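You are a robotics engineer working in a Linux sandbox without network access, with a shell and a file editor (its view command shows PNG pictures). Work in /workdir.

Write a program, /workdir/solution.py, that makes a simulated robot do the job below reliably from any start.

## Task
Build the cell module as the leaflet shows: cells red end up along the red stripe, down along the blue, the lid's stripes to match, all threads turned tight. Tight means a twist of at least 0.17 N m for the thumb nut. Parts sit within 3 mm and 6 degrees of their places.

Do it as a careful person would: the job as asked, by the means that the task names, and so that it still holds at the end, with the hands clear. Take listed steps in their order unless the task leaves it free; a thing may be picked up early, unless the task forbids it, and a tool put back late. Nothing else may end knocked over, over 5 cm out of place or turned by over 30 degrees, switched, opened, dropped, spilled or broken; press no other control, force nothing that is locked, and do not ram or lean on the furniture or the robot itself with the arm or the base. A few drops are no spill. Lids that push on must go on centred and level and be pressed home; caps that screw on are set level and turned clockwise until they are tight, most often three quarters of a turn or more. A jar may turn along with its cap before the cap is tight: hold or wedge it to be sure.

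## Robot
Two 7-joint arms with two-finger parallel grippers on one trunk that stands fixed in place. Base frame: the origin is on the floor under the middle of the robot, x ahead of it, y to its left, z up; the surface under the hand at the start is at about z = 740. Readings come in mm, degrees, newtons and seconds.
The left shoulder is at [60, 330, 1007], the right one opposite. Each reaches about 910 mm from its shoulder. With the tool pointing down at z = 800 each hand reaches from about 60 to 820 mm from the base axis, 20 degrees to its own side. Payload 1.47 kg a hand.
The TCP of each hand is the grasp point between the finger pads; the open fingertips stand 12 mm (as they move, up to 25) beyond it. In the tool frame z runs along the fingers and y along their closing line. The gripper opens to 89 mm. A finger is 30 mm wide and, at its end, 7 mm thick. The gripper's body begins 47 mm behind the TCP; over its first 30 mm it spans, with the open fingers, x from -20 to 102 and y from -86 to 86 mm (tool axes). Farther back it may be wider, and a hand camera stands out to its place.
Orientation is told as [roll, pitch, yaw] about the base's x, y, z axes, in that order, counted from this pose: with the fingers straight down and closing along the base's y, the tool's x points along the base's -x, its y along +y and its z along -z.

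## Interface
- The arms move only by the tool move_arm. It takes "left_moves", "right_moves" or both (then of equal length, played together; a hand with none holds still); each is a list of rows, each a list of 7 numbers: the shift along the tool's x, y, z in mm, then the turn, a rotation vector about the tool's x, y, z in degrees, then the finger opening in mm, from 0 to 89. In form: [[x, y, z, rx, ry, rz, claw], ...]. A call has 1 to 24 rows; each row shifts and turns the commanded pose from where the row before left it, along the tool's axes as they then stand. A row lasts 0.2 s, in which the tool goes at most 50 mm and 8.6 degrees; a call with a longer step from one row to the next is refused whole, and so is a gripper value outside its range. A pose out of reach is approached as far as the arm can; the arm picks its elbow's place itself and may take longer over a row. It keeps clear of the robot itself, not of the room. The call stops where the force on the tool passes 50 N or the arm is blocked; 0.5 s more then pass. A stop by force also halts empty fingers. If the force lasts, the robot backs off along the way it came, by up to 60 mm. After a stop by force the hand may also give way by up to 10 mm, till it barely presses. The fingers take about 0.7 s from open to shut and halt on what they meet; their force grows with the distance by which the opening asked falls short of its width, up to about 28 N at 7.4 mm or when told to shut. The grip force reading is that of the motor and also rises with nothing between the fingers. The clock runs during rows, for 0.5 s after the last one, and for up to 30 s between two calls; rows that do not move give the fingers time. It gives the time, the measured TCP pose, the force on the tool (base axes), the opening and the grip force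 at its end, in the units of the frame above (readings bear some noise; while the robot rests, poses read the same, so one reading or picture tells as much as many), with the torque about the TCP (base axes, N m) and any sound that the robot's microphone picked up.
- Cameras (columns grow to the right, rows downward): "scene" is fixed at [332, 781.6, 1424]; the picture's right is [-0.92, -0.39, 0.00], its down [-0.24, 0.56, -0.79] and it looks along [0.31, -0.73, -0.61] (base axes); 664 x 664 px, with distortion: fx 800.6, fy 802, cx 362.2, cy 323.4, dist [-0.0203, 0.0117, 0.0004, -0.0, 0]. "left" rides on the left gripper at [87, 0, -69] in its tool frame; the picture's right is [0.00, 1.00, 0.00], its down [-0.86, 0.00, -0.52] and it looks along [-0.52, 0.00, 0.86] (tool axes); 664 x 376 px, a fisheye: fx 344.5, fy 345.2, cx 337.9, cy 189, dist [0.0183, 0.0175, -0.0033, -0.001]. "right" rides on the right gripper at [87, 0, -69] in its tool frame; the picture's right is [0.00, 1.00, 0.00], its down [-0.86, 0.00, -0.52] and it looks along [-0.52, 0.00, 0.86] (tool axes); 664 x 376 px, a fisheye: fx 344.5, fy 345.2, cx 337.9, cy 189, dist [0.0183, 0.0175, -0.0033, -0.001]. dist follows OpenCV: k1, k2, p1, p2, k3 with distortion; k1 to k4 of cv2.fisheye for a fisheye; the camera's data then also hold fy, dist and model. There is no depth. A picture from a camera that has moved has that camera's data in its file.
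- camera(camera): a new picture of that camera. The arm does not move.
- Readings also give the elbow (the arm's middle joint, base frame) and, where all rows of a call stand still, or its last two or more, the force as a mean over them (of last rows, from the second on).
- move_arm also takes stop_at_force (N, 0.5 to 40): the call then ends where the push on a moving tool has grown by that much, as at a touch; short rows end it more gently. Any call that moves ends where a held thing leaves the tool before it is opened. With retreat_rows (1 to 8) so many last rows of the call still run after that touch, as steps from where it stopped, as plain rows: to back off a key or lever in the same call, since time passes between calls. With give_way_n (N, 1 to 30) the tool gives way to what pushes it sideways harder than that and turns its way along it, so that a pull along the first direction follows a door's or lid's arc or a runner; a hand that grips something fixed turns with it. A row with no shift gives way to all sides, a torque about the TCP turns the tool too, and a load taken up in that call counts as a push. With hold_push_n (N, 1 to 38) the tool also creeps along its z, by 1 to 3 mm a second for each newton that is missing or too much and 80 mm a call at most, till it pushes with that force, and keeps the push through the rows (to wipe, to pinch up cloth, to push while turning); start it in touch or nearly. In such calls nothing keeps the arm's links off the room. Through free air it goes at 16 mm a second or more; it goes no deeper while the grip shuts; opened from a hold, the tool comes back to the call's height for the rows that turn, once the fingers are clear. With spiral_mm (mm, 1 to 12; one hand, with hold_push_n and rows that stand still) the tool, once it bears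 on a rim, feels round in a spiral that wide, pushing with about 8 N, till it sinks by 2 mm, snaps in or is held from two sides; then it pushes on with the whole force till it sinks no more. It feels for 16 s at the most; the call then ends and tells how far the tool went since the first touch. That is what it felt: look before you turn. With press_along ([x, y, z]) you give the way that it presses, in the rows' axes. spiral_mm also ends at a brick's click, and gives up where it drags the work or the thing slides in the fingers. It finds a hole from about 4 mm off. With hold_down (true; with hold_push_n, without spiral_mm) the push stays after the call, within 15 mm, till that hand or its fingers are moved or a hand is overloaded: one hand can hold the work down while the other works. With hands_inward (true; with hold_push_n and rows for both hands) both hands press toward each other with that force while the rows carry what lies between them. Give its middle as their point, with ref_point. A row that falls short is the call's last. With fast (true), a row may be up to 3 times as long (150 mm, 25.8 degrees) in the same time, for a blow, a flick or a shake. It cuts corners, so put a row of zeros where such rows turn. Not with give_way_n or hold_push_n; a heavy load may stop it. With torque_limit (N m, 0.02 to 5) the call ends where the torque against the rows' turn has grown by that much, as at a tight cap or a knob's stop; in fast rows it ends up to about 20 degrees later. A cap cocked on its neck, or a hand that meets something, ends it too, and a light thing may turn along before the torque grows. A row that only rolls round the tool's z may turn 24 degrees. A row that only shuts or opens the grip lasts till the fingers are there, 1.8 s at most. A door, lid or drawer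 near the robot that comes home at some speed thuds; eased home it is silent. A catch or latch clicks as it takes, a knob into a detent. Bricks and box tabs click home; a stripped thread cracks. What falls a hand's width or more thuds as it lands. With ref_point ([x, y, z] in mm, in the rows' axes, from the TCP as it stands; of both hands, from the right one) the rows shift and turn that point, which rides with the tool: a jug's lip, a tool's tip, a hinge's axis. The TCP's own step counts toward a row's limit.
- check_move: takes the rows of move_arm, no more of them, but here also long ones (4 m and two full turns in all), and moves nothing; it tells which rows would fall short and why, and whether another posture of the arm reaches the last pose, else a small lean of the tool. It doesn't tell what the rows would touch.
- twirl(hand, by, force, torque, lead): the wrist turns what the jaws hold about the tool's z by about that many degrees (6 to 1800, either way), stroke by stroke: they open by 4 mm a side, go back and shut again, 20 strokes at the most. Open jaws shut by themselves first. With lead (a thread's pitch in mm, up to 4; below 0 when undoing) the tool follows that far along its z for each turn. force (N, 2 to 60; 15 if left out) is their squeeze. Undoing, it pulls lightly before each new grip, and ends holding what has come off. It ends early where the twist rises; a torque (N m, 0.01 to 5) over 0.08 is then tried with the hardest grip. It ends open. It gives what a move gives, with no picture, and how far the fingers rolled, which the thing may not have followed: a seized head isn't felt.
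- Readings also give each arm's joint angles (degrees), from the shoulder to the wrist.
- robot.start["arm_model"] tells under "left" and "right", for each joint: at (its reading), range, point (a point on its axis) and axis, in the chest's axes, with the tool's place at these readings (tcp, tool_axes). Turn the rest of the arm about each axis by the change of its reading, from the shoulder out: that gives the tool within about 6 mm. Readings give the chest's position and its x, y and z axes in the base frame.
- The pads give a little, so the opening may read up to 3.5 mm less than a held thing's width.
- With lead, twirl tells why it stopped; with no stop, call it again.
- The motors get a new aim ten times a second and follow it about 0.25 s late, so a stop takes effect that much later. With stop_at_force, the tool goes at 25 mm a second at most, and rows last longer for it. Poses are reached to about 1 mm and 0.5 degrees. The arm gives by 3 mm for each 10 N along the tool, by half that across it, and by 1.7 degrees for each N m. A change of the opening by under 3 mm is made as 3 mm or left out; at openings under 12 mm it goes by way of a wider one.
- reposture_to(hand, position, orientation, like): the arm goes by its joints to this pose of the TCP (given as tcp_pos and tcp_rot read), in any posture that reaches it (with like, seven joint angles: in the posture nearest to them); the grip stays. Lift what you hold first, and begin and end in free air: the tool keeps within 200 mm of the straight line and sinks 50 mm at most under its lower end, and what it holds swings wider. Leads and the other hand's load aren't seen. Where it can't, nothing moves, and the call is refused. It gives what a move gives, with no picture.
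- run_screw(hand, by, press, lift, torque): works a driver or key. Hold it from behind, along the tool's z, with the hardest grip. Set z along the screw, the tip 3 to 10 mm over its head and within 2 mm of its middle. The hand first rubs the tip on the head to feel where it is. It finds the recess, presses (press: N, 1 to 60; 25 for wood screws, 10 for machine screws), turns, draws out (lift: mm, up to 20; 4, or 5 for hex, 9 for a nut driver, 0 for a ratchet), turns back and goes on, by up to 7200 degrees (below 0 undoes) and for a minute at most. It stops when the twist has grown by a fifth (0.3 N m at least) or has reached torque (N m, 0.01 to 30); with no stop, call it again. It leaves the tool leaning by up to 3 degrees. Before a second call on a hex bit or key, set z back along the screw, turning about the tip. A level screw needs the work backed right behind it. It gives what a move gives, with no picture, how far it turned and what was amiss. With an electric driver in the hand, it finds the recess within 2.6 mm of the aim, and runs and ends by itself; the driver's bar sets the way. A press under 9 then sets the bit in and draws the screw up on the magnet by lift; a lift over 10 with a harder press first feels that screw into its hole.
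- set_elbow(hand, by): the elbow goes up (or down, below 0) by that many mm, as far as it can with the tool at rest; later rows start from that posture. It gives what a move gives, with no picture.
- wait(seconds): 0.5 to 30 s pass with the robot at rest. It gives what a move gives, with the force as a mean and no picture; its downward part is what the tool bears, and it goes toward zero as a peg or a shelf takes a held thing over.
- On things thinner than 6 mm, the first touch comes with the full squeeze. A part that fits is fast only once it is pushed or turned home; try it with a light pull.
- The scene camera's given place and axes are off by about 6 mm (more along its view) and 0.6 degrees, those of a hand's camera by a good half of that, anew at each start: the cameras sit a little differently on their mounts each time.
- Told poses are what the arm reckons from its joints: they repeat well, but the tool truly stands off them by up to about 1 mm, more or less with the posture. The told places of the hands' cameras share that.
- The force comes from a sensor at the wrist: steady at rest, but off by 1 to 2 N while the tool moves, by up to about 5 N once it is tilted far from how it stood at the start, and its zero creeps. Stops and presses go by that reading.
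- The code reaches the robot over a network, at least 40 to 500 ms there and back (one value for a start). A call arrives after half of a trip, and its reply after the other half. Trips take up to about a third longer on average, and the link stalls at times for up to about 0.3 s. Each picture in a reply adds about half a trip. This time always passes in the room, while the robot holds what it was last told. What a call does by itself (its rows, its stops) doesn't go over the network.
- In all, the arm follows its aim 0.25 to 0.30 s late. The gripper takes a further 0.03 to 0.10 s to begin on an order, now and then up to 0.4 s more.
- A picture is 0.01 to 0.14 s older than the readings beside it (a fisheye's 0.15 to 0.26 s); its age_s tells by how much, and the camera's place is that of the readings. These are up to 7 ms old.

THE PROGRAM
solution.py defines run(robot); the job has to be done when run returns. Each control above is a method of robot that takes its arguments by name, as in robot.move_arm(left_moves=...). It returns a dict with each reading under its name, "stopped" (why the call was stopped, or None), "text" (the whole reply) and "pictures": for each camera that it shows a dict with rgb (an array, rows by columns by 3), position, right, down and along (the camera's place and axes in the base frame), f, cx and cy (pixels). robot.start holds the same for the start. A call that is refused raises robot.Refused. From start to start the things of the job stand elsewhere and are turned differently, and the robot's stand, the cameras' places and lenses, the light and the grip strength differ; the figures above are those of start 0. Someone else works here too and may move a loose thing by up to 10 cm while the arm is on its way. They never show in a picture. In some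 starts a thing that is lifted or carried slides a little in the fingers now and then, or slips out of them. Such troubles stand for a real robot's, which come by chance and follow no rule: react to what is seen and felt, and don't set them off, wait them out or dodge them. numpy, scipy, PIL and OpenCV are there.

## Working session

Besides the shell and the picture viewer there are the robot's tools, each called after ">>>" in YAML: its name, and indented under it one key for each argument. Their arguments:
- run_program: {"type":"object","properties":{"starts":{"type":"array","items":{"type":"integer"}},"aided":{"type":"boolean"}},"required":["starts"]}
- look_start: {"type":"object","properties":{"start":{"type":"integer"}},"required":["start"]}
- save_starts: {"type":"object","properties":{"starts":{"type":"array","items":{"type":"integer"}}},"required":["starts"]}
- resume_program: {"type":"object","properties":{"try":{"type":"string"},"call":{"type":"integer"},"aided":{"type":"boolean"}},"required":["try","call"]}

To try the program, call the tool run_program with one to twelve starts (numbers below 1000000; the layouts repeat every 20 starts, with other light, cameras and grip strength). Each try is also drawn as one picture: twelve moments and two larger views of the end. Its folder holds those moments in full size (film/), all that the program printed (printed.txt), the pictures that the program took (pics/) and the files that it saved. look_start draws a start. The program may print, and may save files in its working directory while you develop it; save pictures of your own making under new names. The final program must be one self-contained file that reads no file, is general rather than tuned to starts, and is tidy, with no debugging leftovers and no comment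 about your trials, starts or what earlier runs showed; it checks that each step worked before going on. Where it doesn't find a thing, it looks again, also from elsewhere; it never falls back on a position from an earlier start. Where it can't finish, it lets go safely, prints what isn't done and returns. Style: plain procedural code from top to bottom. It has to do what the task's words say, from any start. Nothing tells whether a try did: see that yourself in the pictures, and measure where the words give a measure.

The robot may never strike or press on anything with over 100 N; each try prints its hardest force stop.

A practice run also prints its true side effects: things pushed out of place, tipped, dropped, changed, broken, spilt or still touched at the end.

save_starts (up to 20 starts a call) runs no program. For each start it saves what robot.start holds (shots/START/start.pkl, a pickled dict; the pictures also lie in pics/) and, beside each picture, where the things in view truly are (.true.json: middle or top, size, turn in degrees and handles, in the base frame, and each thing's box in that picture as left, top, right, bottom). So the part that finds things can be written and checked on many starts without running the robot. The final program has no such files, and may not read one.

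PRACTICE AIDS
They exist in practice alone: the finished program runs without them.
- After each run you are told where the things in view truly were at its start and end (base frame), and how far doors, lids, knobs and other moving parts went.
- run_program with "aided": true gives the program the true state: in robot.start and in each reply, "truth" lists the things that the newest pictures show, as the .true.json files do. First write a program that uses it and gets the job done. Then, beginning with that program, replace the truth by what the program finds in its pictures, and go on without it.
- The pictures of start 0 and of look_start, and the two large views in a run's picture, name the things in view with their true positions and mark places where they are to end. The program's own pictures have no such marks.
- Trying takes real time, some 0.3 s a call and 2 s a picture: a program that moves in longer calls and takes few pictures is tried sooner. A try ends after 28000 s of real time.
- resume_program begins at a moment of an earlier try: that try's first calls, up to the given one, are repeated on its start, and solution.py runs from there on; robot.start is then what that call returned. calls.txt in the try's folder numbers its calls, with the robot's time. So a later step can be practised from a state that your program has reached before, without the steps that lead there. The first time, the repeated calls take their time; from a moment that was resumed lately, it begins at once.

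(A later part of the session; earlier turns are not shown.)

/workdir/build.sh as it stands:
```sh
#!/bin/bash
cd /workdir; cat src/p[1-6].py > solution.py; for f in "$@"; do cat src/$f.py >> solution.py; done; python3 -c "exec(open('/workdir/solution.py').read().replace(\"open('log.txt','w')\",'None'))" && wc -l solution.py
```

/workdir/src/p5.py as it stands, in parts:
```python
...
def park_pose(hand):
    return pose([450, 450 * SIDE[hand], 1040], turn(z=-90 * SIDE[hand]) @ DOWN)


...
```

```bash
cd /workdir; for r in runs/012*; do echo $r; grep -v "    move\|    repo\|shows\|measure\|look p\|  twir" $r/log.txt | cut -c1-190; done
```

```text
runs/012_start120
   41 #19 MOUNT [ 0.8  1.2 -4.   0.3 -0.1  0.1] [651.2  80.6 739.8   0.    0.   -0.4] 970
   75 #31 MOUNT [ 1.7  3.  -0.3 -0.1  0.4  0.1] [650.1  78.9 739.5   0.    0.   -0.1] 922
   75 #31 KNOWN {'board': '1', 'grey cell': '4', 'red cell': '4', 'lid': '1', 'nut': '2'} [('leaflet', [832.0, -8.0, -2.0]), ('board rest', [551.0, -122.0, 27.0]), ('cell block', [527.0, 316
   75 #31 TAKE board  left [ 550.8 -121.8  743. ] tilt 0 cost 9 (6, 26, 16)
  109 #47   LETGO short 2.3
  114 #51 TAKE grey cell  left [534.  382.5 743. ] tilt 0 cost 9 (18.4, 31, 24)
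  145 #66   LETGO short 0.8
  150 #70 TAKE grey cell  left [495.  327.2 743. ] tilt 0 cost 14 (18.4, 31, 24)
  181 #85   LETGO short 1.3
  186 #89 TAKE grey cell  left [561.8 305.2 743. ] tilt 0 cost 14 (18.4, 31, 24)
  216 #104   LETGO short 0.3
  221 #108 TAKE grey cell  left [508.8 288.6 743. ] tilt 0 cost 22 (18.4, 31, 24)
  238 #117 RECOVER
  242 #120 SEARCH grey cell 1 [509.2 290.5 918.1]
  247 #122   strays p31 [[377.0, 297.0]] {'red cell': '4', 'lid': '1', 'nut': '2'}
  247 #122 INSPECT grey cell [377.3 296.9 755. ]
  271 #134   LOCATE p37 6 grey cell [373.9 298.8 748.3] tilt 90 yaw -89 score 0.86 err [-0.1 -1.2 -0.7] tilt 90 0.9s
  271 #134   inspected {'grey cell': '1*', 'red cell': '4', 'lid': '1', 'nut': '2'} built 4
  271 #134   plan aside grey cell [373.6 331.3 748.5] cost 20 1.0s
  271 #134 TAKE grey cell ASKEW left [373.6 331.3 748.5] tilt 55 cost 20 (18.4, 30, 30)
  298 #144 PUT [400.  100.  739.5] part tilt 0
  315 #149   LETGO short 1.5
  320 #152 SEARCH grey cell 1 [400.  100.  739.5]
  324 #154   strays p38 [] {'grey cell': '1', 'red cell': '4', 'lid': '1', 'nut': '2'}
  324 #154 TAKE grey cell  left [399.3  98.1 743. ] tilt 0 cost 22 (18.4, 31, 24)
  355 #168   LETGO short 0.7
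  361 #172 TAKE red cell  left [502.9  13.1 743. ] tilt 0 cost 8 (18.4, 31, 24)
  393 #188   LETGO short 1.5
  398 #192 TAKE red cell  left [703.5 427.5 743. ] tilt 0 cost 14 (18.4, 31, 24)
  416 #201 RECOVER
  421 #204 SEARCH red cell 1 [707.4 431.7 918.6]
  426 #206   strays p49 [[738.0, 391.0]] {'red cell': '2', 'lid': '1', 'nut': '2'}
  426 #206 INSPECT red cell [738.1 391.4 755. ]
  449 #218   LOCATE p55 6 red cell [737.5 393.  748.1] tilt 90 yaw -48 score 0.88 err [ 0.5 -1.  -0.9] tilt 90 1.0s
  449 #218   inspected {'red cell': '3*', 'lid': '1', 'nut': '2'} built 6
  449 #218   plan aside red cell [715.6 417.  748.2] cost 59 1.4s
  449 #218 TAKE red cell ASKEW left [715.6 417.  748.2] tilt 7 cost 59 (65, 80, 80)
  472 #227 PUT [471.4  -8.4 748.7] part tilt 90
  485 #231   LETGO short 0.5
  491 #234 SEARCH red cell 1 [471.4  -8.4 748.7]
  493 #236   strays p56 [[440.0, -5.0]] {'red cell': '2', 'lid': '1', 'nut': '2'}
  493 #236 INSPECT red cell [439.7  -5.5 755. ]
  517 #248   LOCATE p62 6 red cell [440.1  -3.1 748.1] tilt 90 yaw 165 score 0.87 err [ 0.1 -1.1 -0.9] tilt 90 0.9s
  517 #248   inspected {'red cell': '3*', 'lid': '1', 'nut': '2'} built 6
  517 #248   plan aside red cell [471.5 -11.6 747.9] cost 25 1.1s
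  517 #248 TAKE red cell ASKEW right [471.5 -11.6 747.9] tilt 55 cost 25 (18.4, 30, 30)
  543 #256 PUT [400.  140.  739.5] part tilt 0
  558 #261   LETGO short 0.8
  563 #264 SEARCH red cell 1 [400.  140.  739.5]
  584 #270   strays p63 [] {'red cell': '3', 'lid': '1', 'nut': '2'}
  584 #270 TAKE red cell  left [399.5 136.8 743. ] tilt 0 cost 14 (18.4, 31, 24)
  619 #287   LETGO short 1.8
  625 #291 TAKE red cell  right [706.5 -40.1 743. ] tilt 10 cost 25 (18.4, 31, 24)
  662 #308   LETGO short 1.7
  667 #312 TAKE red cell  left [837.  259.5 743. ] tilt 20 cost 48 (18.4, 31, 24)
  708 #330   LETGO short 2.2
  713 #334 TAKE lid  right [ 704.6 -184.3  740. ] tilt 10 cost 27 (16, 34, 26)
  748 #349   LETGO short 1.3
  753 #353 TAKE nut  right [ 403.7 -165.2  740. ] tilt 0 cost 12 (24, 40, 32)
  783 #367   LETGO short 1.9
  957 #385 TAKE nut  left [554.5 112.8 740. ] tilt 0 cost 15 (24, 40, 32)
  986 #400   LETGO short 0.8
 1171 #416 PRINT the cell module is built
runs/012_start122
   36 #19 MOUNT [-0.5  3.1  2.6  0.2  0.1  0.2] [648.8 -20.6 740.1   0.    0.   -0.2] 996
   67 #31 MOUNT [-1.9  0.5 -9.1  0.2 -0.2 -0.2] [650.  -18.7 738.6   0.    0.   -0.1] 914
   67 #31 KNOWN {'board': '1', 'grey cell': '4', 'red cell': '3', 'lid': '1', 'nut': '2'} [('leaflet', [855.0, -126.0, 10.0]), ('board rest', [517.0, -208.0, 23.0]), ('cell block', [623.0, 2
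   67 #31 TAKE board  right [ 517.3 -207.7  743. ] tilt 0 cost 10 (6, 26, 16)
  106 #49   LETGO short 1.4
  110 #53 TAKE grey cell  left [640.5 270.  743. ] tilt 5 cost 13 (18.4, 31, 24)
  132 #63 RECOVER
  136 #66 SEARCH grey cell 1 [640.2 271.7 920. ]
  138 #68   strays p19 [[764.0, 201.0], [740.0, 295.0]] {'grey cell': '3', 'red cell': '3', 'lid': '1', 'nut': '2'}
  138 #68 INSPECT grey cell [740.  294.9 755. ]
  159 #80   LOCATE p25 6 grey cell [740.2 297.9 748.2] tilt 90 yaw -166 score 0.85  0.9s
  159 #80   LOCATE p25 6 grey cell [764.6 201.2 748.1] tilt 90 yaw 51 score 0.85  0.9s
  159 #80   inspected {'grey cell': '4*', 'red cell': '3', 'lid': '1', 'nut': '2'} built 1
  159 #80   plan aside grey cell [771.8 305.5 748.1] cost 62 1.4s
  159 #80 TAKE grey cell ASKEW left [771.8 305.5 748.1] tilt 6 cost 62 (65, 80, 80)
  180 #90 PUT [488.1 -16.3 747.8] part tilt 90
  190 #94   LETGO short 1.5
  194 #97 SEARCH grey cell 1 [488.1 -16.3 747.8]
  201 #100   strays p26 [[458.0, -4.0]] {'grey cell': '3', 'red cell': '3', 'lid': '1', 'nut': '2'}
  201 #100 INSPECT grey cell [458.3  -3.6 755. ]
  223 #112   LOCATE p32 6 grey cell [458.6  -0.7 748.3] tilt 90 yaw 150 score 0.83  1.0s
  223 #112   LOCATE p32 6 grey cell [458.6  -0.7 748.5] tilt 91 yaw 150 score 0.45  0.9s
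  223 #112   inspected {'grey cell': '4*', 'red cell': '3', 'lid': '1', 'nut': '2'} built 1
  223 #112   plan aside grey cell [486.7 -17.1 748.4] cost 33 1.3s
  223 #112 TAKE grey cell ASKEW right [486.7 -17.1 748.4] tilt 55 cost 33 (18.4, 30, 30)
  252 #122 PUT [400.  160.  738.6] part tilt 0
  267 #127   LETGO short 2.7
  272 #130 SEARCH grey cell 1 [400.  160.  738.6]
  292 #136   strays p33 [[763.0, 204.0]] {'grey cell': '4', 'red cell': '3', 'lid': '1', 'nut': '2'}
  292 #136 TAKE grey cell  left [400.8 160.5 743. ] tilt 5 cost 9 (18.4, 31, 24)
  322 #152   LETGO short 1.4
  327 #156 TAKE grey cell  left [646.5 192.8 743. ] tilt 5 cost 22 (18.4, 31, 24)
  356 #172   LETGO short 1.9
  361 #176 TAKE grey cell  left [597.8 187.  743. ] tilt 10 cost 24 (18.4, 31, 24)
  386 #190   LETGO short 2.8
  391 #194 TAKE grey cell  left [594.2 227.5 743. ] tilt 15 cost 38 (18.4, 31, 24)
  418 #210   LETGO short 1.0
  423 #214 TAKE red cell  left [539.6 169.5 743. ] tilt 0 cost 8 (18.4, 31, 24)
  454 #230   LETGO short 3.3
  459 #234 TAKE red cell  left [646.  232.2 743. ] tilt 0 cost 14 (18.4, 31, 24)
  487 #249   LETGO short 1.7
  492 #253 TAKE red cell  left [729.8 163.5 743. ] tilt 5 cost 19 (18.4, 31, 24)
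  518 #267   LETGO short 2.1
  523 #271 SEARCH red cell 13 [419.4 120.  740. ]
  526 #273   strays p62 [[761.0, 200.0]] {'lid': '1', 'nut': '2'}
  529 #275   strays p63 [[764.0, 199.0]] {'lid': '1', 'nut': '2'}
  529 #275 INSPECT red cell [764.4 198.7 755. ]
  550 #287   LOCATE p69 6 red cell [764.9 201.5 748.4] tilt 90 yaw -130 score 0.84 err [-0.1  1.5 -0.6] tilt 90 0.9s
  550 #287   inspected {'red cell': '1*', 'lid': '1', 'nut': '2'} built 8
  550 #287   plan aside red cell [785.9 226.2 748.3] cost 30 1.1s
  550 #287 TAKE red cell ASKEW left [785.9 226.2 748.3] tilt 45 cost 30 (18.4, 30, 30)
  572 #297 PUT [460.    0.  738.6] part tilt 0
  586 #302   LETGO short -0.0
  591 #305 SEARCH red cell 1 [460.    0.  738.6]
  595 #307   strays p70 [] {'red cell': '1', 'lid': '1', 'nut': '2'}
  595 #307 TAKE red cell  right [458.1  -1.2 743. ] tilt 0 cost 25 (18.4, 31, 24)
  633 #326   LETGO short 1.2
  638 #330 TAKE lid  right [ 715.4 -237.   740. ] tilt 5 cost 19 (16, 34, 26)
  663 #342   LETGO short 1.0
  668 #346 TAKE nut  right [ 784.6 -399.   740. ] tilt 10 cost 17 (24, 40, 32)
  691 #358   LETGO short 0.8
  860 #375 TAKE nut  right [780.7 -80.4 740. ] tilt 15 cost 27 (24, 40, 32)
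  891 #390   LETGO short 1.4
 1064 #406 PRINT the cell module is built
```

View /workdir/runs/012_start120/film.png

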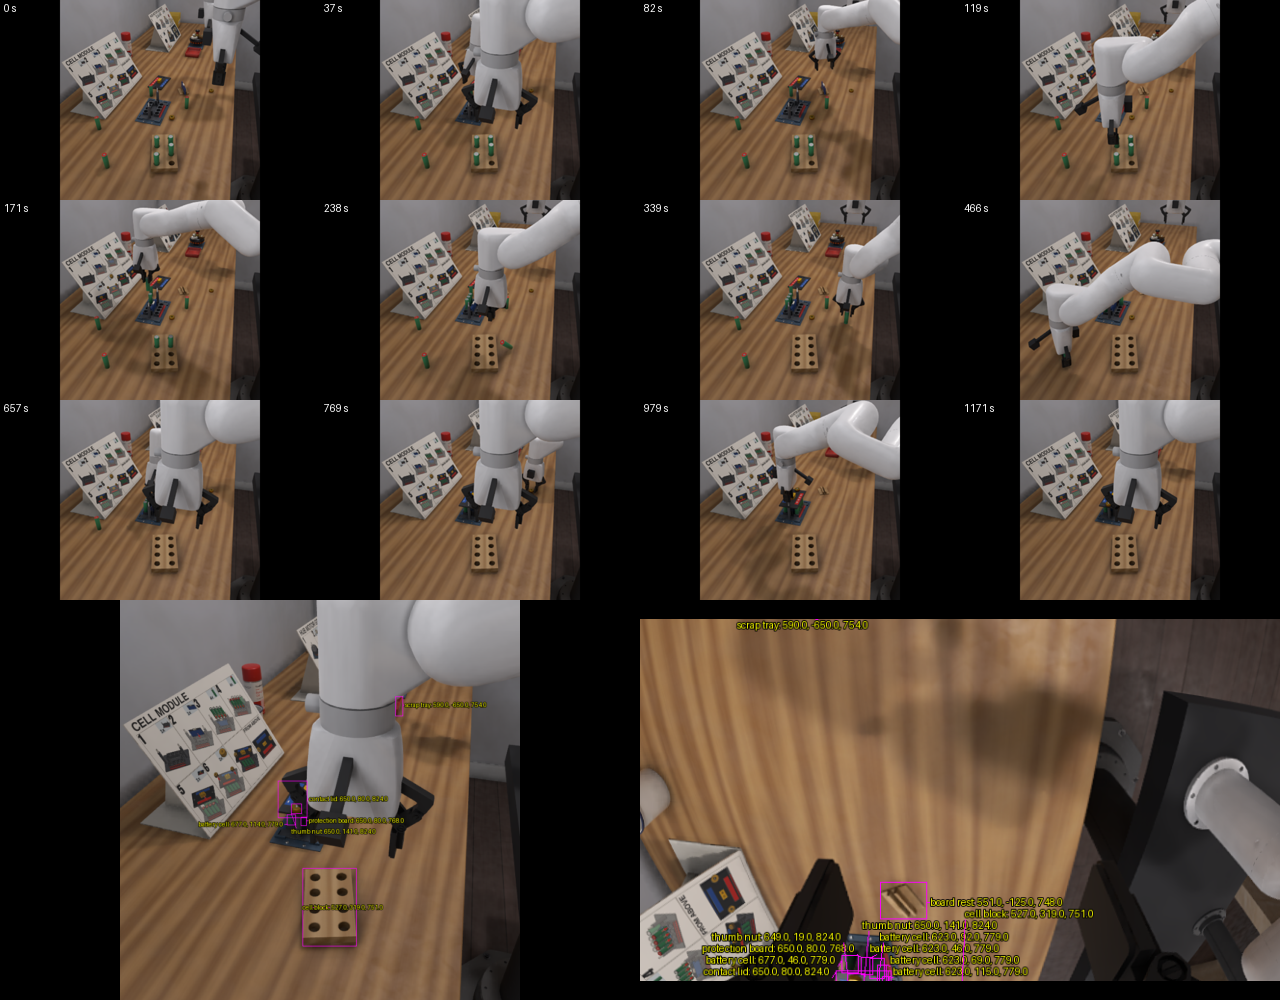

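```bash
cd /workdir && sed -i 's/return pose(\[450, 450 \* SIDE\[hand\], 1040\]/return pose([360, 450 * SIDE[hand], 1040]/' src/p5.py && ./build.sh dev && sed -n '/#134 TAKE/,/#154 TAKE/p' runs/012_start120/log.txt | cut -c1-150; grep -h "twir" runs/012*/log.txt | cut -c1-170; cat > lg.sh <<'EOF'
#!/bin/bash
for r in "$@"; do echo "== $r"; grep -v "    move\|    repo\|shows\|measure\|look p\|  twir\|MOUNT" $r/log.txt | cut -c1-170; done
EOF
chmod +x lg.sh
```

```text
1459 solution.py
  271 #134 TAKE grey cell ASKEW left [373.6 331.3 748.5] tilt 55 cost 20 (18.4, 30, 30)
  282 #135     move l 15  [374.4 285.5 917.3] yaw -90 tilt 55.3 w 29.9 F [-0.1  0.5 -0.2] j3 26  
  283 #136     move l 4  [374.  286.1 836.6] yaw -91 tilt 55.5 w 29.9 F [-0.1  0.3 -0.3] j3 25  
  285 #137     move l 3  [374.9 286.3 836.9] yaw -91 tilt 55.5 w 29.9 F [-0.1  0.5 -0.2] j3 25  
  287 #138     move l 3 {'stop_a': 4} [373.9 285.5 802.7] yaw -90 tilt 55.2 w 29.9 F [-0.3  0.5 -0.1] j3 23  
  289 #139     move l 3  [375.2 286.  801.6] yaw -91 tilt 55.0 w 29.9 F [-0.3  0.6 -0.3] j3 23  
  290 #140     move l 3  [373.7 285.7 801.9] yaw -90 tilt 55.7 w 29.9 F [-0.4  0.4 -0.4] j3 23  
  293 #141     move l 1 {'stop_a': 3} [374.5 285.9 766.8] yaw -91 tilt 55.1 w 29.9 F [-0.9  0.3  0.6] j3 22 the force on the tool changed by a 
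  294 #142     move l 3  [374.6 285.7 768. ] yaw -91 tilt 55.1 w 29.9 F [-0.3  0.4 -0.5] j3 22  
  296 #143     move l 3  [374.6 285.7 767.9] yaw -91 tilt 55.1 w 18.4 F [-0.4  0.4 -0.4] j3 22  
  298 #144     move l 6  [374.  285.9 917.3] yaw -91 tilt 55.1 w 18.4 F [-0.2  0.3 -1.1] j3 24  
  298 #144 PUT [400.  100.  739.5] part tilt 0
  304 #145     move l 24  [378.4 171.  903.1] yaw 121 tilt 34.2 w 18.4 F [-0.3  0.3 -0.9] j3 19  
  308 #146     move l 18  [381.6  94.8 892.9] yaw 15 tilt 35.1 w 18.4 F [-0.2  0.3 -0.7] j3 13  
  309 #147     move l 3  [380.8  94.9 855.1] yaw 15 tilt 35.2 w 18.4 F [-0.4  0.2 -1. ] j3 14  
  313 #148     move l 4 {'stop_a': 4} [381.3  95.3 805.3] yaw 15 tilt 35.2 w 18.4 F [-0.4  0.1 -1.1] j3 15  
  315 #149     move l 1 {'stop_a': 1.5} [381.   94.9 786.5] yaw 15 tilt 35.2 w 18.4 F [-0.6  0.1  0. ] j3 14 the force on the tool changed by a 
  315 #149   LETGO short 1.5
  316 #150     move l 3  [381.1  94.9 786.5] yaw 15 tilt 35.2 w 29.9 F [-0.2  0.1 -0.4] j3 14  
  318 #151     move l 1 {'stop_a': 6} [380.6  95.5 816.6] yaw 15 tilt 35.2 w 29.9 F [-0.5  0.3 -0.5] j3 15  
  320 #152     move l 4  [380.7  94.3 895.5] yaw 15 tilt 35.3 w 60.0 F [-0.3  0.3 -0.6] j3 14  
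  320 #152 SEARCH grey cell 1 [400.  100.  739.5]
  324 #153     move l 15  [392.9  70.5 969.7] yaw 76 tilt 0.2 w 88.7 F [-0.2 -0.2 -0.4] j3 3  
  324 #154   strays p38 [] {'grey cell': '1', 'red cell': '4', 'lid': '1', 'nut': '2'}
  324 #154 TAKE grey cell  left [399.3  98.1 743. ] tilt 0 cost 22 (18.4, 31, 24)
  866 #378     twir l 0 {'by': 1800} [648.9  18.3 848.3] yaw -30 tilt 0.9 w 36.0 F [-0.3  0.5 -0.1] j3 39  1200.0
  929 #381     twir l 0 {'by': 1800} [649.5  18.2 845.6] yaw -21 tilt 0.6 w 36.0 F [-0.8  0.4  0. ] j3 35  890.0
  954 #384     twir l 0 {'by': 1800} [650.2  18.4 845.2] yaw 45 tilt 0.1 w 36.7 F [-0.6  0.5  0.2] j3 24 the twist at the wrist rose to the 85.0
 1058 #409     twir l 0 {'by': 1800} [650.4 141.7 849.5] yaw -10 tilt 0.4 w 36.7 F [-0.5  0.9  0.2] j3 35  910.0
 1120 #412     twir l 0 {'by': 1800} [649.9 141.3 847.6] yaw -10 tilt 0.1 w 36.7 F [-0.3  0.6  0.2] j3 36  900.0
 1164 #414     twir l 0 {'by': 1800} [650.2 141.2 846.2] yaw 141 tilt 0.5 w 35.5 F [-0.4  0.8  0.1] j3 8 the twist at the wrist rose to the 363.0
  770 #368     twir l 0 {'by': 1800} [650.8  41.5 847.1] yaw -30 tilt 0.8 w 36.0 F [-0.2 -0.6 -0.1] j3 42  1200.0
  832 #371     twir l 0 {'by': 1800} [649.9  41.8 846.5] yaw -21 tilt 0.8 w 36.0 F [-0.2 -0.5  0. ] j3 37  890.0
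  858 #374     twir l 0 {'by': 1800} [650.4  42.4 846.2] yaw 106 tilt 0.3 w 36.8 F [-0.1 -0.6 -0.2] j3 14 the twist at the wrist rose to the 86.0
  962 #398     twir r 0 {'by': 1800} [650.4 -81.8 850.5] yaw 40 tilt 0.9 w 36.0 F [-0.5  0.2  0.4] j3 -18  1100.0
 1023 #401     twir r 0 {'by': 1800} [648.9 -81.5 848.6] yaw 29 tilt 0.9 w 36.0 F [-0.5  0.1  0.5] j3 -23  910.0
 1058 #404     twir r 0 {'by': 1800} [649.5 -81.3 848.9] yaw -169 tilt 0.2 w 36.8 F [-0.3 -0.1 -0.3] j3 6 the twist at the wrist rose to the 183.0
```

>>> run_program:
  starts: [121,133,144,152,157,158]
  aided: true

```text
start 121: the program ran to its end; ended at 1279 s after 441 calls; force stops 0; side effects: none; picture: runs/013_start121/film.png
truly, at the start (base frame, mm): battery cell middle [576.0, 260.0, 772.0], turned 61.0 degrees; battery cell middle [679.0, 283.0, 778.0], turned -97.0 degrees; battery cell middle [674.0, 244.0, 778.0], turned -97.0 degrees; battery cell middle [669.0, 204.0, 778.0], turned -97.0 degrees; battery cell middle [735.0, 317.0, 778.0], turned -97.0 degrees; battery cell middle [793.0, 201.0, 772.0], turned 23.0 degrees; battery cell middle [725.0, 238.0, 778.0], turned -97.0 degrees; battery cell middle [672.0, 129.0, 772.0], turned 77.0 degrees; protection board middle [552.0, -181.0, 766.0], turned -94.0 degrees; contact lid middle [735.0, -337.0, 752.0], turned 24.0 degrees; thumb nut middle [665.0, -200.0, 746.0], turned 81.0 degrees; thumb nut middle [760.0, -212.0, 746.0], turned -143.0 degrees; board rest middle [552.0, -181.0, 748.0], turned -94.0 degrees; cell block middle [702.0, 260.0, 751.0], turned -97.0 degrees; cell frame middle [700.0, -20.0, 788.0], turned -90.0 degrees
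truly, at the end (base frame, mm): battery cell middle [727.0, -54.0, 779.0], turned -172.0 degrees; battery cell middle [673.0, -8.0, 779.0], turned -101.0 degrees; contact lid middle [700.0, -20.0, 824.0], turned -90.0 degrees; thumb nut middle [700.0, 41.0, 824.0], turned 49.0 degrees; thumb nut middle [700.0, -81.0, 824.0], turned -152.0 degrees; board rest middle [552.0, -181.0, 748.0], turned -94.0 degrees
setback: stopped in row 8 (left hand): the held thing left the tool; the commanded pose is
setback: stopped in row 6 (left hand): the held thing left the tool; the commanded pose is
setback: the grey cell is not between the fingers
the cell module is built
built 12 cpu 58

start 133: the program ran to its end; ended at 811 s after 284 calls; force stops 0; side effects: none; picture: runs/013_start133/film.png
truly, at the start (base frame, mm): battery cell middle [723.0, 461.0, 772.0], turned -10.0 degrees; battery cell middle [571.0, 265.0, 778.0], turned -82.0 degrees; battery cell middle [577.0, 226.0, 778.0], turned -82.0 degrees; battery cell middle [542.0, 30.0, 772.0], turned 8.0 degrees; battery cell middle [618.0, 312.0, 778.0], turned -82.0 degrees; battery cell middle [748.0, 269.0, 772.0], turned -170.0 degrees; battery cell middle [628.0, 233.0, 778.0], turned -82.0 degrees; battery cell middle [786.0, -9.0, 772.0], turned 35.0 degrees; protection board middle [614.0, -175.0, 766.0], turned -66.0 degrees; contact lid middle [758.0, -202.0, 752.0], turned -86.0 degrees; thumb nut middle [531.0, -226.0, 746.0], turned 36.0 degrees; thumb nut middle [445.0, -87.0, 746.0], turned -98.0 degrees; cell block middle [600.0, 249.0, 751.0], turned -82.0 degrees; board rest middle [614.0, -175.0, 748.0], turned -66.0 degrees
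truly, at the end (base frame, mm): battery cell middle [623.0, 19.0, 779.0], turned -11.0 degrees; battery cell middle [623.0, -4.0, 779.0], turned 7.0 degrees; battery cell middle [677.0, -4.0, 779.0], turned -83.0 degrees; battery cell middle [623.0, 42.0, 779.0], turned -171.0 degrees; battery cell middle [623.0, 65.0, 779.0], turned 95.0 degrees; contact lid middle [650.0, 31.0, 824.0], turned -91.0 degrees; thumb nut middle [650.0, 91.0, 824.0], turned 7.0 degrees; thumb nut middle [650.0, -31.0, 824.0], turned -124.0 degrees; cell block middle [600.0, 249.0, 751.0], turned -82.0 degrees
the cell module is built
built 12 cpu 24

start 144: the program ran to its end; ended at 1693 s after 698 calls; force stops 0; side effects: bm nut on the floor; picture: runs/013_start144/film.png
truly, at the start (base frame, mm): battery cell middle [635.0, 381.0, 772.0], turned 59.0 degrees; battery cell middle [543.0, 271.0, 778.0], turned -91.0 degrees; battery cell middle [542.0, 231.0, 778.0], turned -91.0 degrees; battery cell middle [452.0, 183.0, 772.0], turned -149.0 degrees; battery cell middle [596.0, 310.0, 778.0], turned -91.0 degrees; battery cell middle [595.0, 270.0, 778.0], turned -91.0 degrees; battery cell middle [594.0, 230.0, 778.0], turned -91.0 degrees; battery cell middle [678.0, 190.0, 772.0], turned 121.0 degrees; protection board middle [557.0, -134.0, 766.0], turned -98.0 degrees; contact lid middle [708.0, -278.0, 752.0], turned 148.0 degrees; thumb nut middle [464.0, 0.0, 746.0], turned 61.0 degrees; thumb nut middle [382.0, -335.0, 746.0], turned 66.0 degrees; board rest middle [557.0, -134.0, 748.0], turned -98.0 degrees; cell block middle [569.0, 250.0, 751.0], turned -91.0 degrees; cell frame middle [600.0, 30.0, 788.0], turned -90.0 degrees
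truly, at the end (base frame, mm): battery cell middle [573.0, 42.0, 779.0], turned 58.0 degrees; battery cell middle [627.0, 18.0, 779.0], turned -60.0 degrees; battery cell middle [627.0, 41.0, 779.0], turned -92.0 degrees; battery cell middle [573.0, -4.0, 779.0], turned -150.0 degrees; battery cell middle [627.0, -5.0, 779.0], turned -152.0 degrees; battery cell middle [573.0, 18.0, 779.0], turned -93.0 degrees; battery cell middle [627.0, 64.0, 779.0], turned 81.0 degrees; battery cell middle [573.0, 65.0, 779.0], turned 120.0 degrees; protection board middle [600.0, 30.0, 768.0], turned -90.0 degrees; contact lid middle [600.0, 30.0, 824.0], turned -91.0 degrees; thumb nut middle [600.0, -31.0, 824.0], turned 39.0 degrees; cell block middle [567.0, 251.0, 751.0], turned -91.0 degrees; scrap tray middle [540.0, -700.0, 754.0], turned -90.0 degrees
setback: stopped in row 3 (left hand): the force on the tool changed by as much as was ask
setback: stopped in row 5 (right hand): the held thing left the tool; the commanded pose i
setback: stopped in row 7 (left hand): the held thing left the tool; the commanded pose is
setback: stopped in row 5 (right hand): the held thing left the tool; the commanded pose i
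setback: the nut did not go into its place
setback: no nut was found that a hand can take
setback: no nut was found that a hand can take
setback: no hand can bring the nut to its place
setback: no nut was found that a hand can take
not done: nut, tightening
built 11 cpu 99

start 152: the program ran to its end; ended at 832 s after 290 calls; force stops 0; side effects: none; picture: runs/013_start152/film.png
truly, at the start (base frame, mm): battery cell middle [484.0, 157.0, 772.0], turned 105.0 degrees; battery cell middle [559.0, 162.0, 778.0], turned -99.0 degrees; battery cell middle [552.0, 122.0, 778.0], turned -99.0 degrees; battery cell middle [460.0, 55.0, 772.0], turned -27.0 degrees; battery cell middle [616.0, 193.0, 778.0], turned -99.0 degrees; battery cell middle [761.0, 125.0, 772.0], turned -93.0 degrees; battery cell middle [604.0, 114.0, 778.0], turned -99.0 degrees; battery cell middle [724.0, -64.0, 772.0], turned 45.0 degrees; protection board middle [527.0, -275.0, 766.0], turned -104.0 degrees; contact lid middle [647.0, -382.0, 752.0], turned -3.0 degrees; thumb nut middle [596.0, -230.0, 746.0], turned -64.0 degrees; thumb nut middle [420.0, -270.0, 746.0], turned 14.0 degrees; board rest middle [527.0, -275.0, 748.0], turned -104.0 degrees; cell frame middle [600.0, -70.0, 788.0], turned -90.0 degrees; cell block middle [581.0, 138.0, 751.0], turned -99.0 degrees
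truly, at the end (base frame, mm): battery cell middle [573.0, -81.0, 779.0], turned 104.0 degrees; battery cell middle [627.0, -104.0, 779.0], turned 155.0 degrees; battery cell middle [627.0, -81.0, 779.0], turned -99.0 degrees; battery cell middle [572.0, -104.0, 779.0], turned -27.0 degrees; battery cell middle [627.0, -35.0, 779.0], turned -99.0 degrees; battery cell middle [573.0, -35.0, 779.0], turned 12.0 degrees; battery cell middle [627.0, -58.0, 779.0], turned -99.0 degrees; battery cell middle [573.0, -58.0, 779.0], turned 104.0 degrees; protection board middle [600.0, -71.0, 780.0], turned -91.0 degrees; contact lid middle [599.0, -69.0, 825.0], turned -91.0 degrees; thumb nut middle [600.0, -131.0, 826.0], turned 49.0 degrees; board rest middle [526.0, -275.0, 748.0], turned -104.0 degrees
the cell module is built
built 12 cpu 22

start 157: the program ran to its end; ended at 863 s after 289 calls; force stops 0; side effects: none; picture: runs/013_start157/film.png
truly, at the start (base frame, mm): battery cell middle [457.0, 328.0, 772.0], turned -18.0 degrees; battery cell middle [706.0, 317.0, 778.0], turned -95.0 degrees; battery cell middle [702.0, 277.0, 778.0], turned -95.0 degrees; battery cell middle [482.0, 37.0, 772.0], turned 152.0 degrees; battery cell middle [761.0, 352.0, 778.0], turned -95.0 degrees; battery cell middle [758.0, 312.0, 778.0], turned -95.0 degrees; battery cell middle [754.0, 272.0, 778.0], turned -95.0 degrees; battery cell middle [816.0, 113.0, 772.0], turned -115.0 degrees; protection board middle [569.0, -188.0, 766.0], turned -98.0 degrees; contact lid middle [712.0, -216.0, 752.0], turned -81.0 degrees; thumb nut middle [806.0, -214.0, 746.0], turned 40.0 degrees; thumb nut middle [437.0, -186.0, 746.0], turned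 -155.0 degrees; board rest middle [569.0, -188.0, 748.0], turned -98.0 degrees; cell frame middle [650.0, 30.0, 788.0], turned -90.0 degrees
truly, at the end (base frame, mm): battery cell middle [622.0, -4.0, 779.0], turned -19.0 degrees; battery cell middle [623.0, 19.0, 779.0], turned 148.0 degrees; battery cell middle [623.0, 42.0, 779.0], turned -13.0 degrees; battery cell middle [623.0, 65.0, 779.0], turned -10.0 degrees; contact lid middle [649.0, 30.0, 824.0], turned -91.0 degrees; thumb nut middle [650.0, 91.0, 824.0], turned 12.0 degrees; thumb nut middle [649.0, -31.0, 824.0], turned 179.0 degrees; board rest middle [568.0, -188.0, 748.0], turned -99.0 degrees; scrap tray middle [590.0, -700.0, 754.0], turned -90.0 degrees
the cell module is built
built 12 cpu 24

start 158: the program ran to its end; ended at 841 s after 328 calls; force stops 0; side effects: none; picture: runs/013_start158/film.png
truly, at the start (base frame, mm): battery cell middle [464.0, 204.0, 772.0], turned 13.0 degrees; battery cell middle [510.0, 168.0, 778.0], turned -69.0 degrees; battery cell middle [525.0, 131.0, 778.0], turned -69.0 degrees; battery cell middle [374.0, -180.0, 772.0], turned 16.0 degrees; battery cell middle [544.0, 225.0, 778.0], turned -69.0 degrees; battery cell middle [702.0, 185.0, 772.0], turned 29.0 degrees; battery cell middle [573.0, 150.0, 778.0], turned -69.0 degrees; battery cell middle [697.0, 33.0, 772.0], turned 44.0 degrees; protection board middle [461.0, -224.0, 766.0], turned -71.0 degrees; contact lid middle [652.0, -283.0, 752.0], turned -85.0 degrees; thumb nut middle [492.0, -464.0, 746.0], turned -62.0 degrees; thumb nut middle [301.0, -302.0, 746.0], turned -24.0 degrees; board rest middle [461.0, -224.0, 748.0], turned -71.0 degrees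; cell block middle [542.0, 159.0, 751.0], turned -69.0 degrees; cell frame middle [550.0, -70.0, 788.0], turned -90.0 degrees
truly, at the end (base frame, mm): battery cell middle [522.0, -104.0, 779.0], turned 13.0 degrees; battery cell middle [577.0, -105.0, 779.0], turned -98.0 degrees; battery cell middle [577.0, -82.0, 779.0], turned -78.0 degrees; battery cell middle [523.0, -81.0, 779.0], turned 15.0 degrees; battery cell middle [577.0, -35.0, 779.0], turned -70.0 degrees; battery cell middle [523.0, -58.0, 779.0], turned 28.0 degrees; battery cell middle [577.0, -58.0, 779.0], turned -83.0 degrees; battery cell middle [523.0, -35.0, 779.0], turned 126.0 degrees; protection board middle [550.0, -70.0, 768.0], turned -90.0 degrees; contact lid middle [549.0, -70.0, 824.0], turned -91.0 degrees; thumb nut middle [550.0, -131.0, 824.0], turned -89.0 degrees; thumb nut middle [551.0, -9.0, 824.0], turned -52.0 degrees; board rest middle [460.0, -224.0, 748.0], turned -71.0 degrees; cell block middle [540.0, 160.0, 751.0], turned -68.0 degrees
setback: the nut is not where it was
the cell module is built
built 12 cpu 24
```

```bash
cd /workdir; sed -n '/TAKE board/,/TAKE grey/p' runs/013_start152/log.txt | cut -c1-170; grep -h "LETGO\|TAKE" runs/013_start152/log.txt | tail -6;  ./lg.sh runs/013_start144
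```

```text
   68 #31 TAKE board  right [ 528. -276.  743.] tilt 0 cost 10 (6, 26, 16)
   77 #32     move l 16  [ 358.   450.4 1037.8] yaw -90 tilt 0.4 w 88.8 F [ 0.1 -0.1 -0.6] j3 -45  
   79 #33     repo l 0  [ 360.4  450.4 1039.5] yaw -90 tilt 0.2 w 88.8 F [ 0.5  0.  -0.1] j3 0  
   84 #34     move r 23  [ 527.7 -275.8  897.5] yaw -104 tilt 0.1 w 69.9 F [0.1 0.  0.1] j3 -0  
   84 #35   look p13 {'board': '1', 'grey cell': '4', 'red cell': '4', 'lid': '1', 'nut': '2'}
   84 #35   shows p13 board [ 528. -273.  743.] 1.00
   84 #35   measure p13 board [ 526.6 -275.4  743.1   -0.     0.   165.8] [50] err [-0.4 -0.4 -1.9] tilt 0
   86 #36     move r 4  [ 525.8 -275.8  844.4] yaw -104 tilt 0.1 w 26.4 F [-0.2  0.3  0.2] j3 -0  
   89 #37     move r 4 {'stop_a': 4} [ 526.3 -275.1  792.9] yaw -104 tilt 0.1 w 26.0 F [-0.3  0.1  0. ] j3 0  
   89 #38   measure p14 board [ 527.  -273.5  747.9    0.     0.   166.1] [69, 56] err [0.  1.5 2.9] tilt 0
   89 #38   shows p14 board [ 527.  -273.5  747.9] 1.00
   91 #39     move r 3  [ 528.  -273.3  797.3] yaw -104 tilt 0.1 w 26.4 F [ 0.1 -0.3  0. ] j3 0  
   92 #40     move r 3  [ 526.8 -273.8  798.3] yaw -104 tilt 0.1 w 26.4 F [-0.1 -0.2 -0.2] j3 0  
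   94 #41     move r 3  [ 526.9 -273.9  798.2] yaw -104 tilt 0.5 w 6.0 F [ 0.   0.1 -0.2] j3 0  
   95 #42     move r 5  [ 526.1 -272.9  897.8] yaw -104 tilt 0.5 w 6.0 F [-0.6  0.3 -0.5] j3 1  
   98 #43     move r 8  [599.9 -68.1 899.6] yaw -90 tilt 0.4 w 6.0 F [-0.3  0.  -0.4] j3 9  
   98 #44   measure p15 frame [599.9 -67.4 741.1  -0.    0.   -0.1] [170] 
   99 #45     move r 3  [599.9 -67.7 899.2] yaw -90 tilt 0.2 w 6.0 F [ 0.1 -0.1 -0.2] j3 9  
  103 #46     move r 4 {'stop_a': 5} [599.7 -67.9 837.5] yaw -90 tilt 0.3 w 6.0 F [ 0.   0.1 -0.7] j3 9  
  104 #47     move r 2 {'stop_a': 8} [599.8 -67.5 825.7] yaw -90 tilt 0.4 w 6.0 F [ 0.  -0.1  0.5] j3 9 the force on the tool changed by a 
  110 #48     move r 4 {'spiral': 4} [600.8 -72.9 814.2] yaw -91 tilt 5.0 w 6.0 F [-0.4  0.1 -0.4] j3 11 it sank and bears again, or is hel 
  110 #48   LETGO short 15.9
  112 #49     move r 3  [601.  -73.2 814.2] yaw -91 tilt 4.9 w 16.0 F [-0.1 -0.1  0.3] j3 11  
  114 #50     move r 1 {'stop_a': 6} [600.2 -73.  845. ] yaw -91 tilt 4.9 w 16.0 F [-0.2  0.1  0. ] j3 11  
  115 #51     move r 4  [600.7 -72.1 915.2] yaw -91 tilt 5.1 w 59.5 F [-0.2  0.1  0.2] j3 12  
  115 #52   look p16 {'grey cell': '4', 'red cell': '4', 'lid': '1', 'nut': '2'}
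  115 #52   shows p16 board [599.9 -67.4 748.1] 0.69
  115 #52   measure p16 frame [600.2 -67.  741.1  -0.    0.   -0.1] [158] 
  115 #52 TAKE grey cell  left [618.2 193.3 743. ] tilt 0 cost 10 (18.4, 31, 24)
  402 #212 TAKE lid  right [ 647.3 -380.7  740. ] tilt 5 cost 21 (16, 34, 26)
  434 #229   LETGO short 2.7
  439 #233 TAKE nut  right [ 419.3 -268.   740. ] tilt 0 cost 11 (24, 40, 32)
  464 #248   LETGO short 0.8
  628 #259 TAKE nut  right [ 597.5 -228.   740. ] tilt 0 cost 12 (24, 40, 32)
  667 #273   LETGO short -4.3
== runs/013_start144
   80 #31 KNOWN {'board': '1', 'grey cell': '4', 'red cell': '4', 'lid': '1', 'nut': '2'} [('leaflet', [723.0, 115.0, -2.0]), ('board rest', [556.0, -132.0, 171.0]), ('ce
   80 #31 TAKE board  left [ 556.1 -132.3  743. ] tilt 0 cost 9 (6, 26, 16)
  121 #48   LETGO short 0.9
  127 #52 TAKE grey cell  left [596.2 308.2 743. ] tilt 0 cost 10 (18.4, 31, 24)
  158 #66   LETGO short 0.8
  163 #70 TAKE grey cell  left [542.2 273.8 743. ] tilt 0 cost 14 (18.4, 31, 24)
  196 #83 PRINT setback: stopped in row 3 (left hand): the force on the tool changed by as much as was asked; the commanded pose now lies on the row's line, as far along 
  196 #83 RECOVER
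  200 #85 PUT [ 360.  -100.   739.9] part tilt 0
  209 #89   LETGO short 14.6
  215 #92 SEARCH grey cell 1 [ 360.  -100.   739.9]
  223 #95   strays p24 [[364.0, -126.0]] {'grey cell': '2', 'red cell': '4', 'lid': '1', 'nut': '2'}
  223 #95 INSPECT grey cell [ 363.6 -125.6  755. ]
  255 #109   LOCATE p30 6 grey cell [ 363.1 -125.3  748.8] tilt 91 yaw -73 score 0.85 err [-0.9 -0.3 -0.2] tilt 90 0.9s
  255 #109   inspected {'grey cell': '3*', 'red cell': '4', 'lid': '1', 'nut': '2'} built 2
  255 #109   plan aside grey cell [353.8 -94.1 749.4] cost 26 1.2s
  255 #109 TAKE grey cell ASKEW right [353.8 -94.1 749.4] tilt 56 cost 26 (18.4, 30, 30)
  282 #119 RECOVER
  287 #122 SEARCH grey cell 1 [ 367.3 -137.4  920.3]
  294 #125   strays p31 [[321.0, -156.0]] {'grey cell': '2', 'red cell': '4', 'lid': '1', 'nut': '2'}
  294 #125 INSPECT grey cell [ 321.4 -156.2  755. ]
  320 #137   LOCATE p37 6 grey cell [ 318.4 -155.5  748.5] tilt 91 yaw -81 score 0.86 err [-0.6 -0.5 -0.5] tilt 90 1.0s
  320 #137   inspected {'grey cell': '3*', 'red cell': '4', 'lid': '1', 'nut': '2'} built 2
  320 #137 INSPECT grey cell [ 367.3 -137.4  920.3]
  354 #150   LOCATE p43 6 grey cell [ 317.8 -155.3  748.6] tilt 90 yaw -81 score 0.86 err [-1.2 -0.3 -0.4] tilt 90 1.0s
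  354 #150   inspected {'grey cell': '3*', 'red cell': '4', 'lid': '1', 'nut': '2'} built 2
  354 #150   plan aside grey cell [ 312.8 -123.2  748.9] cost 20 1.3s
  354 #150 TAKE grey cell ASKEW right [ 312.8 -123.2  748.9] tilt 46 cost 20 (18.4, 30, 30)
  376 #157 PUT [340.   80.  740.2] part tilt 0
  390 #161   LETGO short -0.0
  395 #164 SEARCH grey cell 1 [340.   80.  740.2]
  404 #167   strays p44 [] {'grey cell': '3', 'red cell': '4', 'lid': '1', 'nut': '2'}
  404 #167 INSPECT grey cell [340.   80.  740.2]
  429 #179   inspected {'grey cell': '3', 'red cell': '4', 'lid': '1', 'nut': '2'} built 2
  429 #179 TAKE grey cell  right [339.3  78.9 743. ] tilt 0 cost 13 (18.4, 31, 24)
  467 #194   LETGO short 1.2
  473 #198 TAKE grey cell  left [542.3 229.  743. ] tilt 0 cost 16 (18.4, 31, 24)
  520 #217   LETGO short 0.5
  526 #221 TAKE grey cell  left [596.  233.2 743. ] tilt 0 cost 23 (18.4, 31, 24)
  546 #231 RECOVER
  550 #234 SEARCH grey cell 1 [627.6  65.3 919.2]
  552 #236   strays p61 [[608.0, 127.0]] {'red cell': '4', 'lid': '1', 'nut': '2'}
  552 #236 INSPECT grey cell [607.6 127.2 755. ]
  577 #248   LOCATE p67 6 grey cell [604.8 126.6 752.7] tilt 98 yaw 113 score 0.86 err [-0.2  1.6 -0.3] tilt 83 1.0s
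  577 #248   inspected {'grey cell': '1*', 'red cell': '4', 'lid': '1', 'nut': '2'} built 4
  577 #248   plan aside grey cell [617.4  97.  757.2] cost 92 1.5s
  577 #248 TAKE grey cell ASKEW left [617.4  97.  757.2] tilt 23 cost 92 (18.4, 30, 30)
  605 #258 PUT [ 392.5 -100.   749.1] part tilt 90
  616 #262   LETGO short 0.2
  622 #265 SEARCH grey cell 1 [ 392.5 -100.   749.1]
  631 #269   strays p68 [[362.0, -105.0]] {'red cell': '4', 'lid': '1', 'nut': '2'}
  631 #269 INSPECT grey cell [ 362.  -104.6  755. ]
  656 #281   LOCATE p74 6 grey cell [ 360.2 -103.6  749.1] tilt 90 yaw -180 score 0.87 err [-0.8 -0.6  0.1] tilt 90 1.0s
  656 #281   inspected {'grey cell': '1*', 'red cell': '4', 'lid': '1', 'nut': '2'} built 4
  656 #281   plan aside grey cell [ 392.7 -103.3  749.3] cost 34 0.9s
  656 #281 TAKE grey cell ASKEW left [ 392.7 -103.3  749.3] tilt 56 cost 34 (18.4, 30, 30)
  694 #293 PUT [340.   80.  740.2] part tilt 0
  708 #298   LETGO short 0.4
  713 #301 SEARCH grey cell 1 [340.   80.  740.2]
  717 #303   strays p75 [] {'grey cell': '1', 'red cell': '4', 'lid': '1', 'nut': '2'}
  717 #303 TAKE grey cell  left [340.3  81.  743. ] tilt 0 cost 22 (18.4, 31, 24)
  749 #319   LETGO short 1.1
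  755 #323 TAKE red cell  left [453.8 186.8 743. ] tilt 0 cost 8 (18.4, 31, 24)
  784 #336   LETGO short 2.0
  790 #340 TAKE red cell  left [595.3 274.  743. ] tilt 0 cost 14 (18.4, 31, 24)
  821 #354   LETGO short 0.8
  826 #358 TAKE red cell  left [635. 380. 743.] tilt 0 cost 15 (18.4, 31, 24)
  858 #373   LETGO short 1.4
  864 #377 TAKE red cell  left [678.  190.9 743. ] tilt 0 cost 25 (18.4, 31, 24)
  893 #391   LETGO short 1.0
  898 #395 TAKE lid  right [ 705.9 -276.   740. ] tilt 5 cost 24 (16, 34, 26)
  935 #410   LETGO short 1.4
  940 #414 TAKE nut  right [ 379.6 -338.1  740. ] tilt 0 cost 11 (24, 40, 32)
  973 #429   LETGO short 1.8
 1148 #445 TAKE nut  right [463.6   0.1 740. ] tilt 0 cost 13 (24, 40, 32)
 1163 #453 RECOVER
 1168 #456 SEARCH nut 1 [464.1  -0.8 876. ]
 1172 #458   strays p105 [] {'nut': '1'}
 1172 #458 TAKE nut  right [489.5 -18.8 740. ] tilt 0 cost 16 (24, 40, 32)
 1202 #472 PRINT setback: the nut did not go into its place
 1202 #472 RECOVER
 1207 #475 SEARCH nut 1 [599.4  90.1 862.1]
 1215 #478   strays p108 [[790.0, 340.0]] {}
 1221 #480   strays p109 [] {}
 1221 #480 INSPECT nut [599.4  90.1 862.1]
 1251 #493   LOCATE p115 6 nut [599.   26.6 829.8] tilt 91 yaw 178 score 0.48 err [-1.  57.6  5.8] tilt 0 0.2s
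 1251 #493   inspected {} built 11
 1251 #493 SEARCH nut 12 [ 369. -120.  740.]
 1262 #496   strays p116 [] {}
 1265 #498   strays p117 [] {}
 1268 #500   strays p118 [] {}
 1273 #502   strays p119 [] {}
 1276 #504   strays p120 [] {}
 1279 #506   strays p121 [] {}
 1284 #508   strays p122 [] {}
 1296 #512   strays p123 [] {}
 1300 #514   strays p124 [] {}
 1304 #516   strays p125 [] {}
 1307 #518   strays p126 [] {}
 1310 #520   strays p127 [] {}
 1324 #524   strays p128 [] {}
 1327 #526   strays p129 [] {}
 1331 #528   strays p130 [] {}
 1335 #530   strays p131 [] {}
 1338 #532   strays p132 [] {}
 1341 #534   strays p133 [] {}
 1345 #536   strays p134 [] {}
 1361 #541   strays p135 [] {}
 1365 #543   strays p136 [] {}
 1369 #545   strays p137 [[811.0, -133.0]] {}
 1372 #547   strays p138 [] {}
 1376 #549   strays p139 [] {}
 1376 #549 PRINT setback: no nut was found that a hand can take
 1376 #549 RECOVER
 1380 #551 SEARCH nut 12 [600.1  30.4 739.9]
 1385 #553   strays p140 [[821.0, 371.0]] {}
 1389 #555   strays p141 [[887.0, 338.0]] {}
 1392 #557   strays p142 [] {}
 1396 #559   strays p143 [] {}
 1400 #561   strays p144 [] {}
 1403 #563   strays p145 [] {}
 1413 #566   strays p146 [] {}
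 1416 #568   strays p147 [] {}
 1420 #570   strays p148 [] {}
 1424 #572   strays p149 [] {}
 1427 #574   strays p150 [] {}
 1430 #576   strays p151 [] {}
 1438 #579   strays p152 [] {}
 1450 #583   strays p153 [] {}
 1453 #585   strays p154 [] {}
 1457 #587   strays p155 [[811.0, -133.0]] {}
 1461 #589   strays p156 [] {}
 1464 #591   strays p157 [] {}
 1476 #595   strays p158 [] {}
 1479 #597   strays p159 [] {}
 1482 #599   strays p160 [] {}
 1486 #601   strays p161 [] {}
 1490 #603   strays p162 [] {}
 1493 #605   strays p163 [] {}
 1493 #605 PRINT setback: no nut was found that a hand can take
 1493 #605 RECOVER
 1496 #607 SEARCH nut 12 [ 369. -120.  740.]
 1501 #609   strays p164 [] {}
 1504 #611   strays p165 [] {}
 1508 #613   strays p166 [] {}
 1512 #615   strays p167 [] {}
 1515 #617   strays p168 [] {}
 1518 #619   strays p169 [] {}
 1523 #621   strays p170 [] {}
 1535 #625   strays p171 [[888.0, 339.0]] {'nut': '1'}
 1535 #625   plan aside nut [696.5 -48.  740. ] cost inf 0.2s
 1535 #625 PRINT setback: no hand can bring the nut to its place
 1535 #625 RECOVER
 1540 #627 INSPECT nut [696.5 -48.  740. ]
 1563 #639   LOCATE p177 6 nut [600.9  30.5 827.6] tilt 88 yaw -180 score 0.49 err [ 0.9 61.5  3.6] tilt 0 0.2s
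 1563 #639   inspected {'board': '1'} built 11
 1563 #639 SEARCH nut 12 [600.1  30.4 739.9]
 1574 #642   strays p178 [[821.0, 373.0]] {'board': '1'}
 1578 #644   strays p179 [[888.0, 337.0]] {'board': '1'}
 1581 #646   strays p180 [] {}
 1585 #648   strays p181 [] {}
 1589 #650   strays p182 [] {}
 1592 #652   strays p183 [] {}
 1604 #656   strays p184 [] {}
 1607 #658   strays p185 [] {}
 1610 #660   strays p186 [] {}
 1615 #662   strays p187 [] {}
 1618 #664   strays p188 [] {}
 1621 #666   strays p189 [] {}
 1629 #669   strays p190 [] {}
 1640 #673   strays p191 [] {}
 1644 #675   strays p192 [] {}
 1648 #677   strays p193 [[809.0, -131.0]] {}
 1652 #679   strays p194 [] {}
 1655 #681   strays p195 [] {}
 1666 #685   strays p196 [] {}
 1670 #687   strays p197 [] {}
 1673 #689   strays p198 [] {}
 1677 #691   strays p199 [] {}
 1680 #693   strays p200 [] {}
 1683 #695   strays p201 [] {}
 1683 #695 PRINT setback: no nut was found that a hand can take
 1683 #695 RECOVER
 1693 #698 PRINT not done: nut, tightening
```

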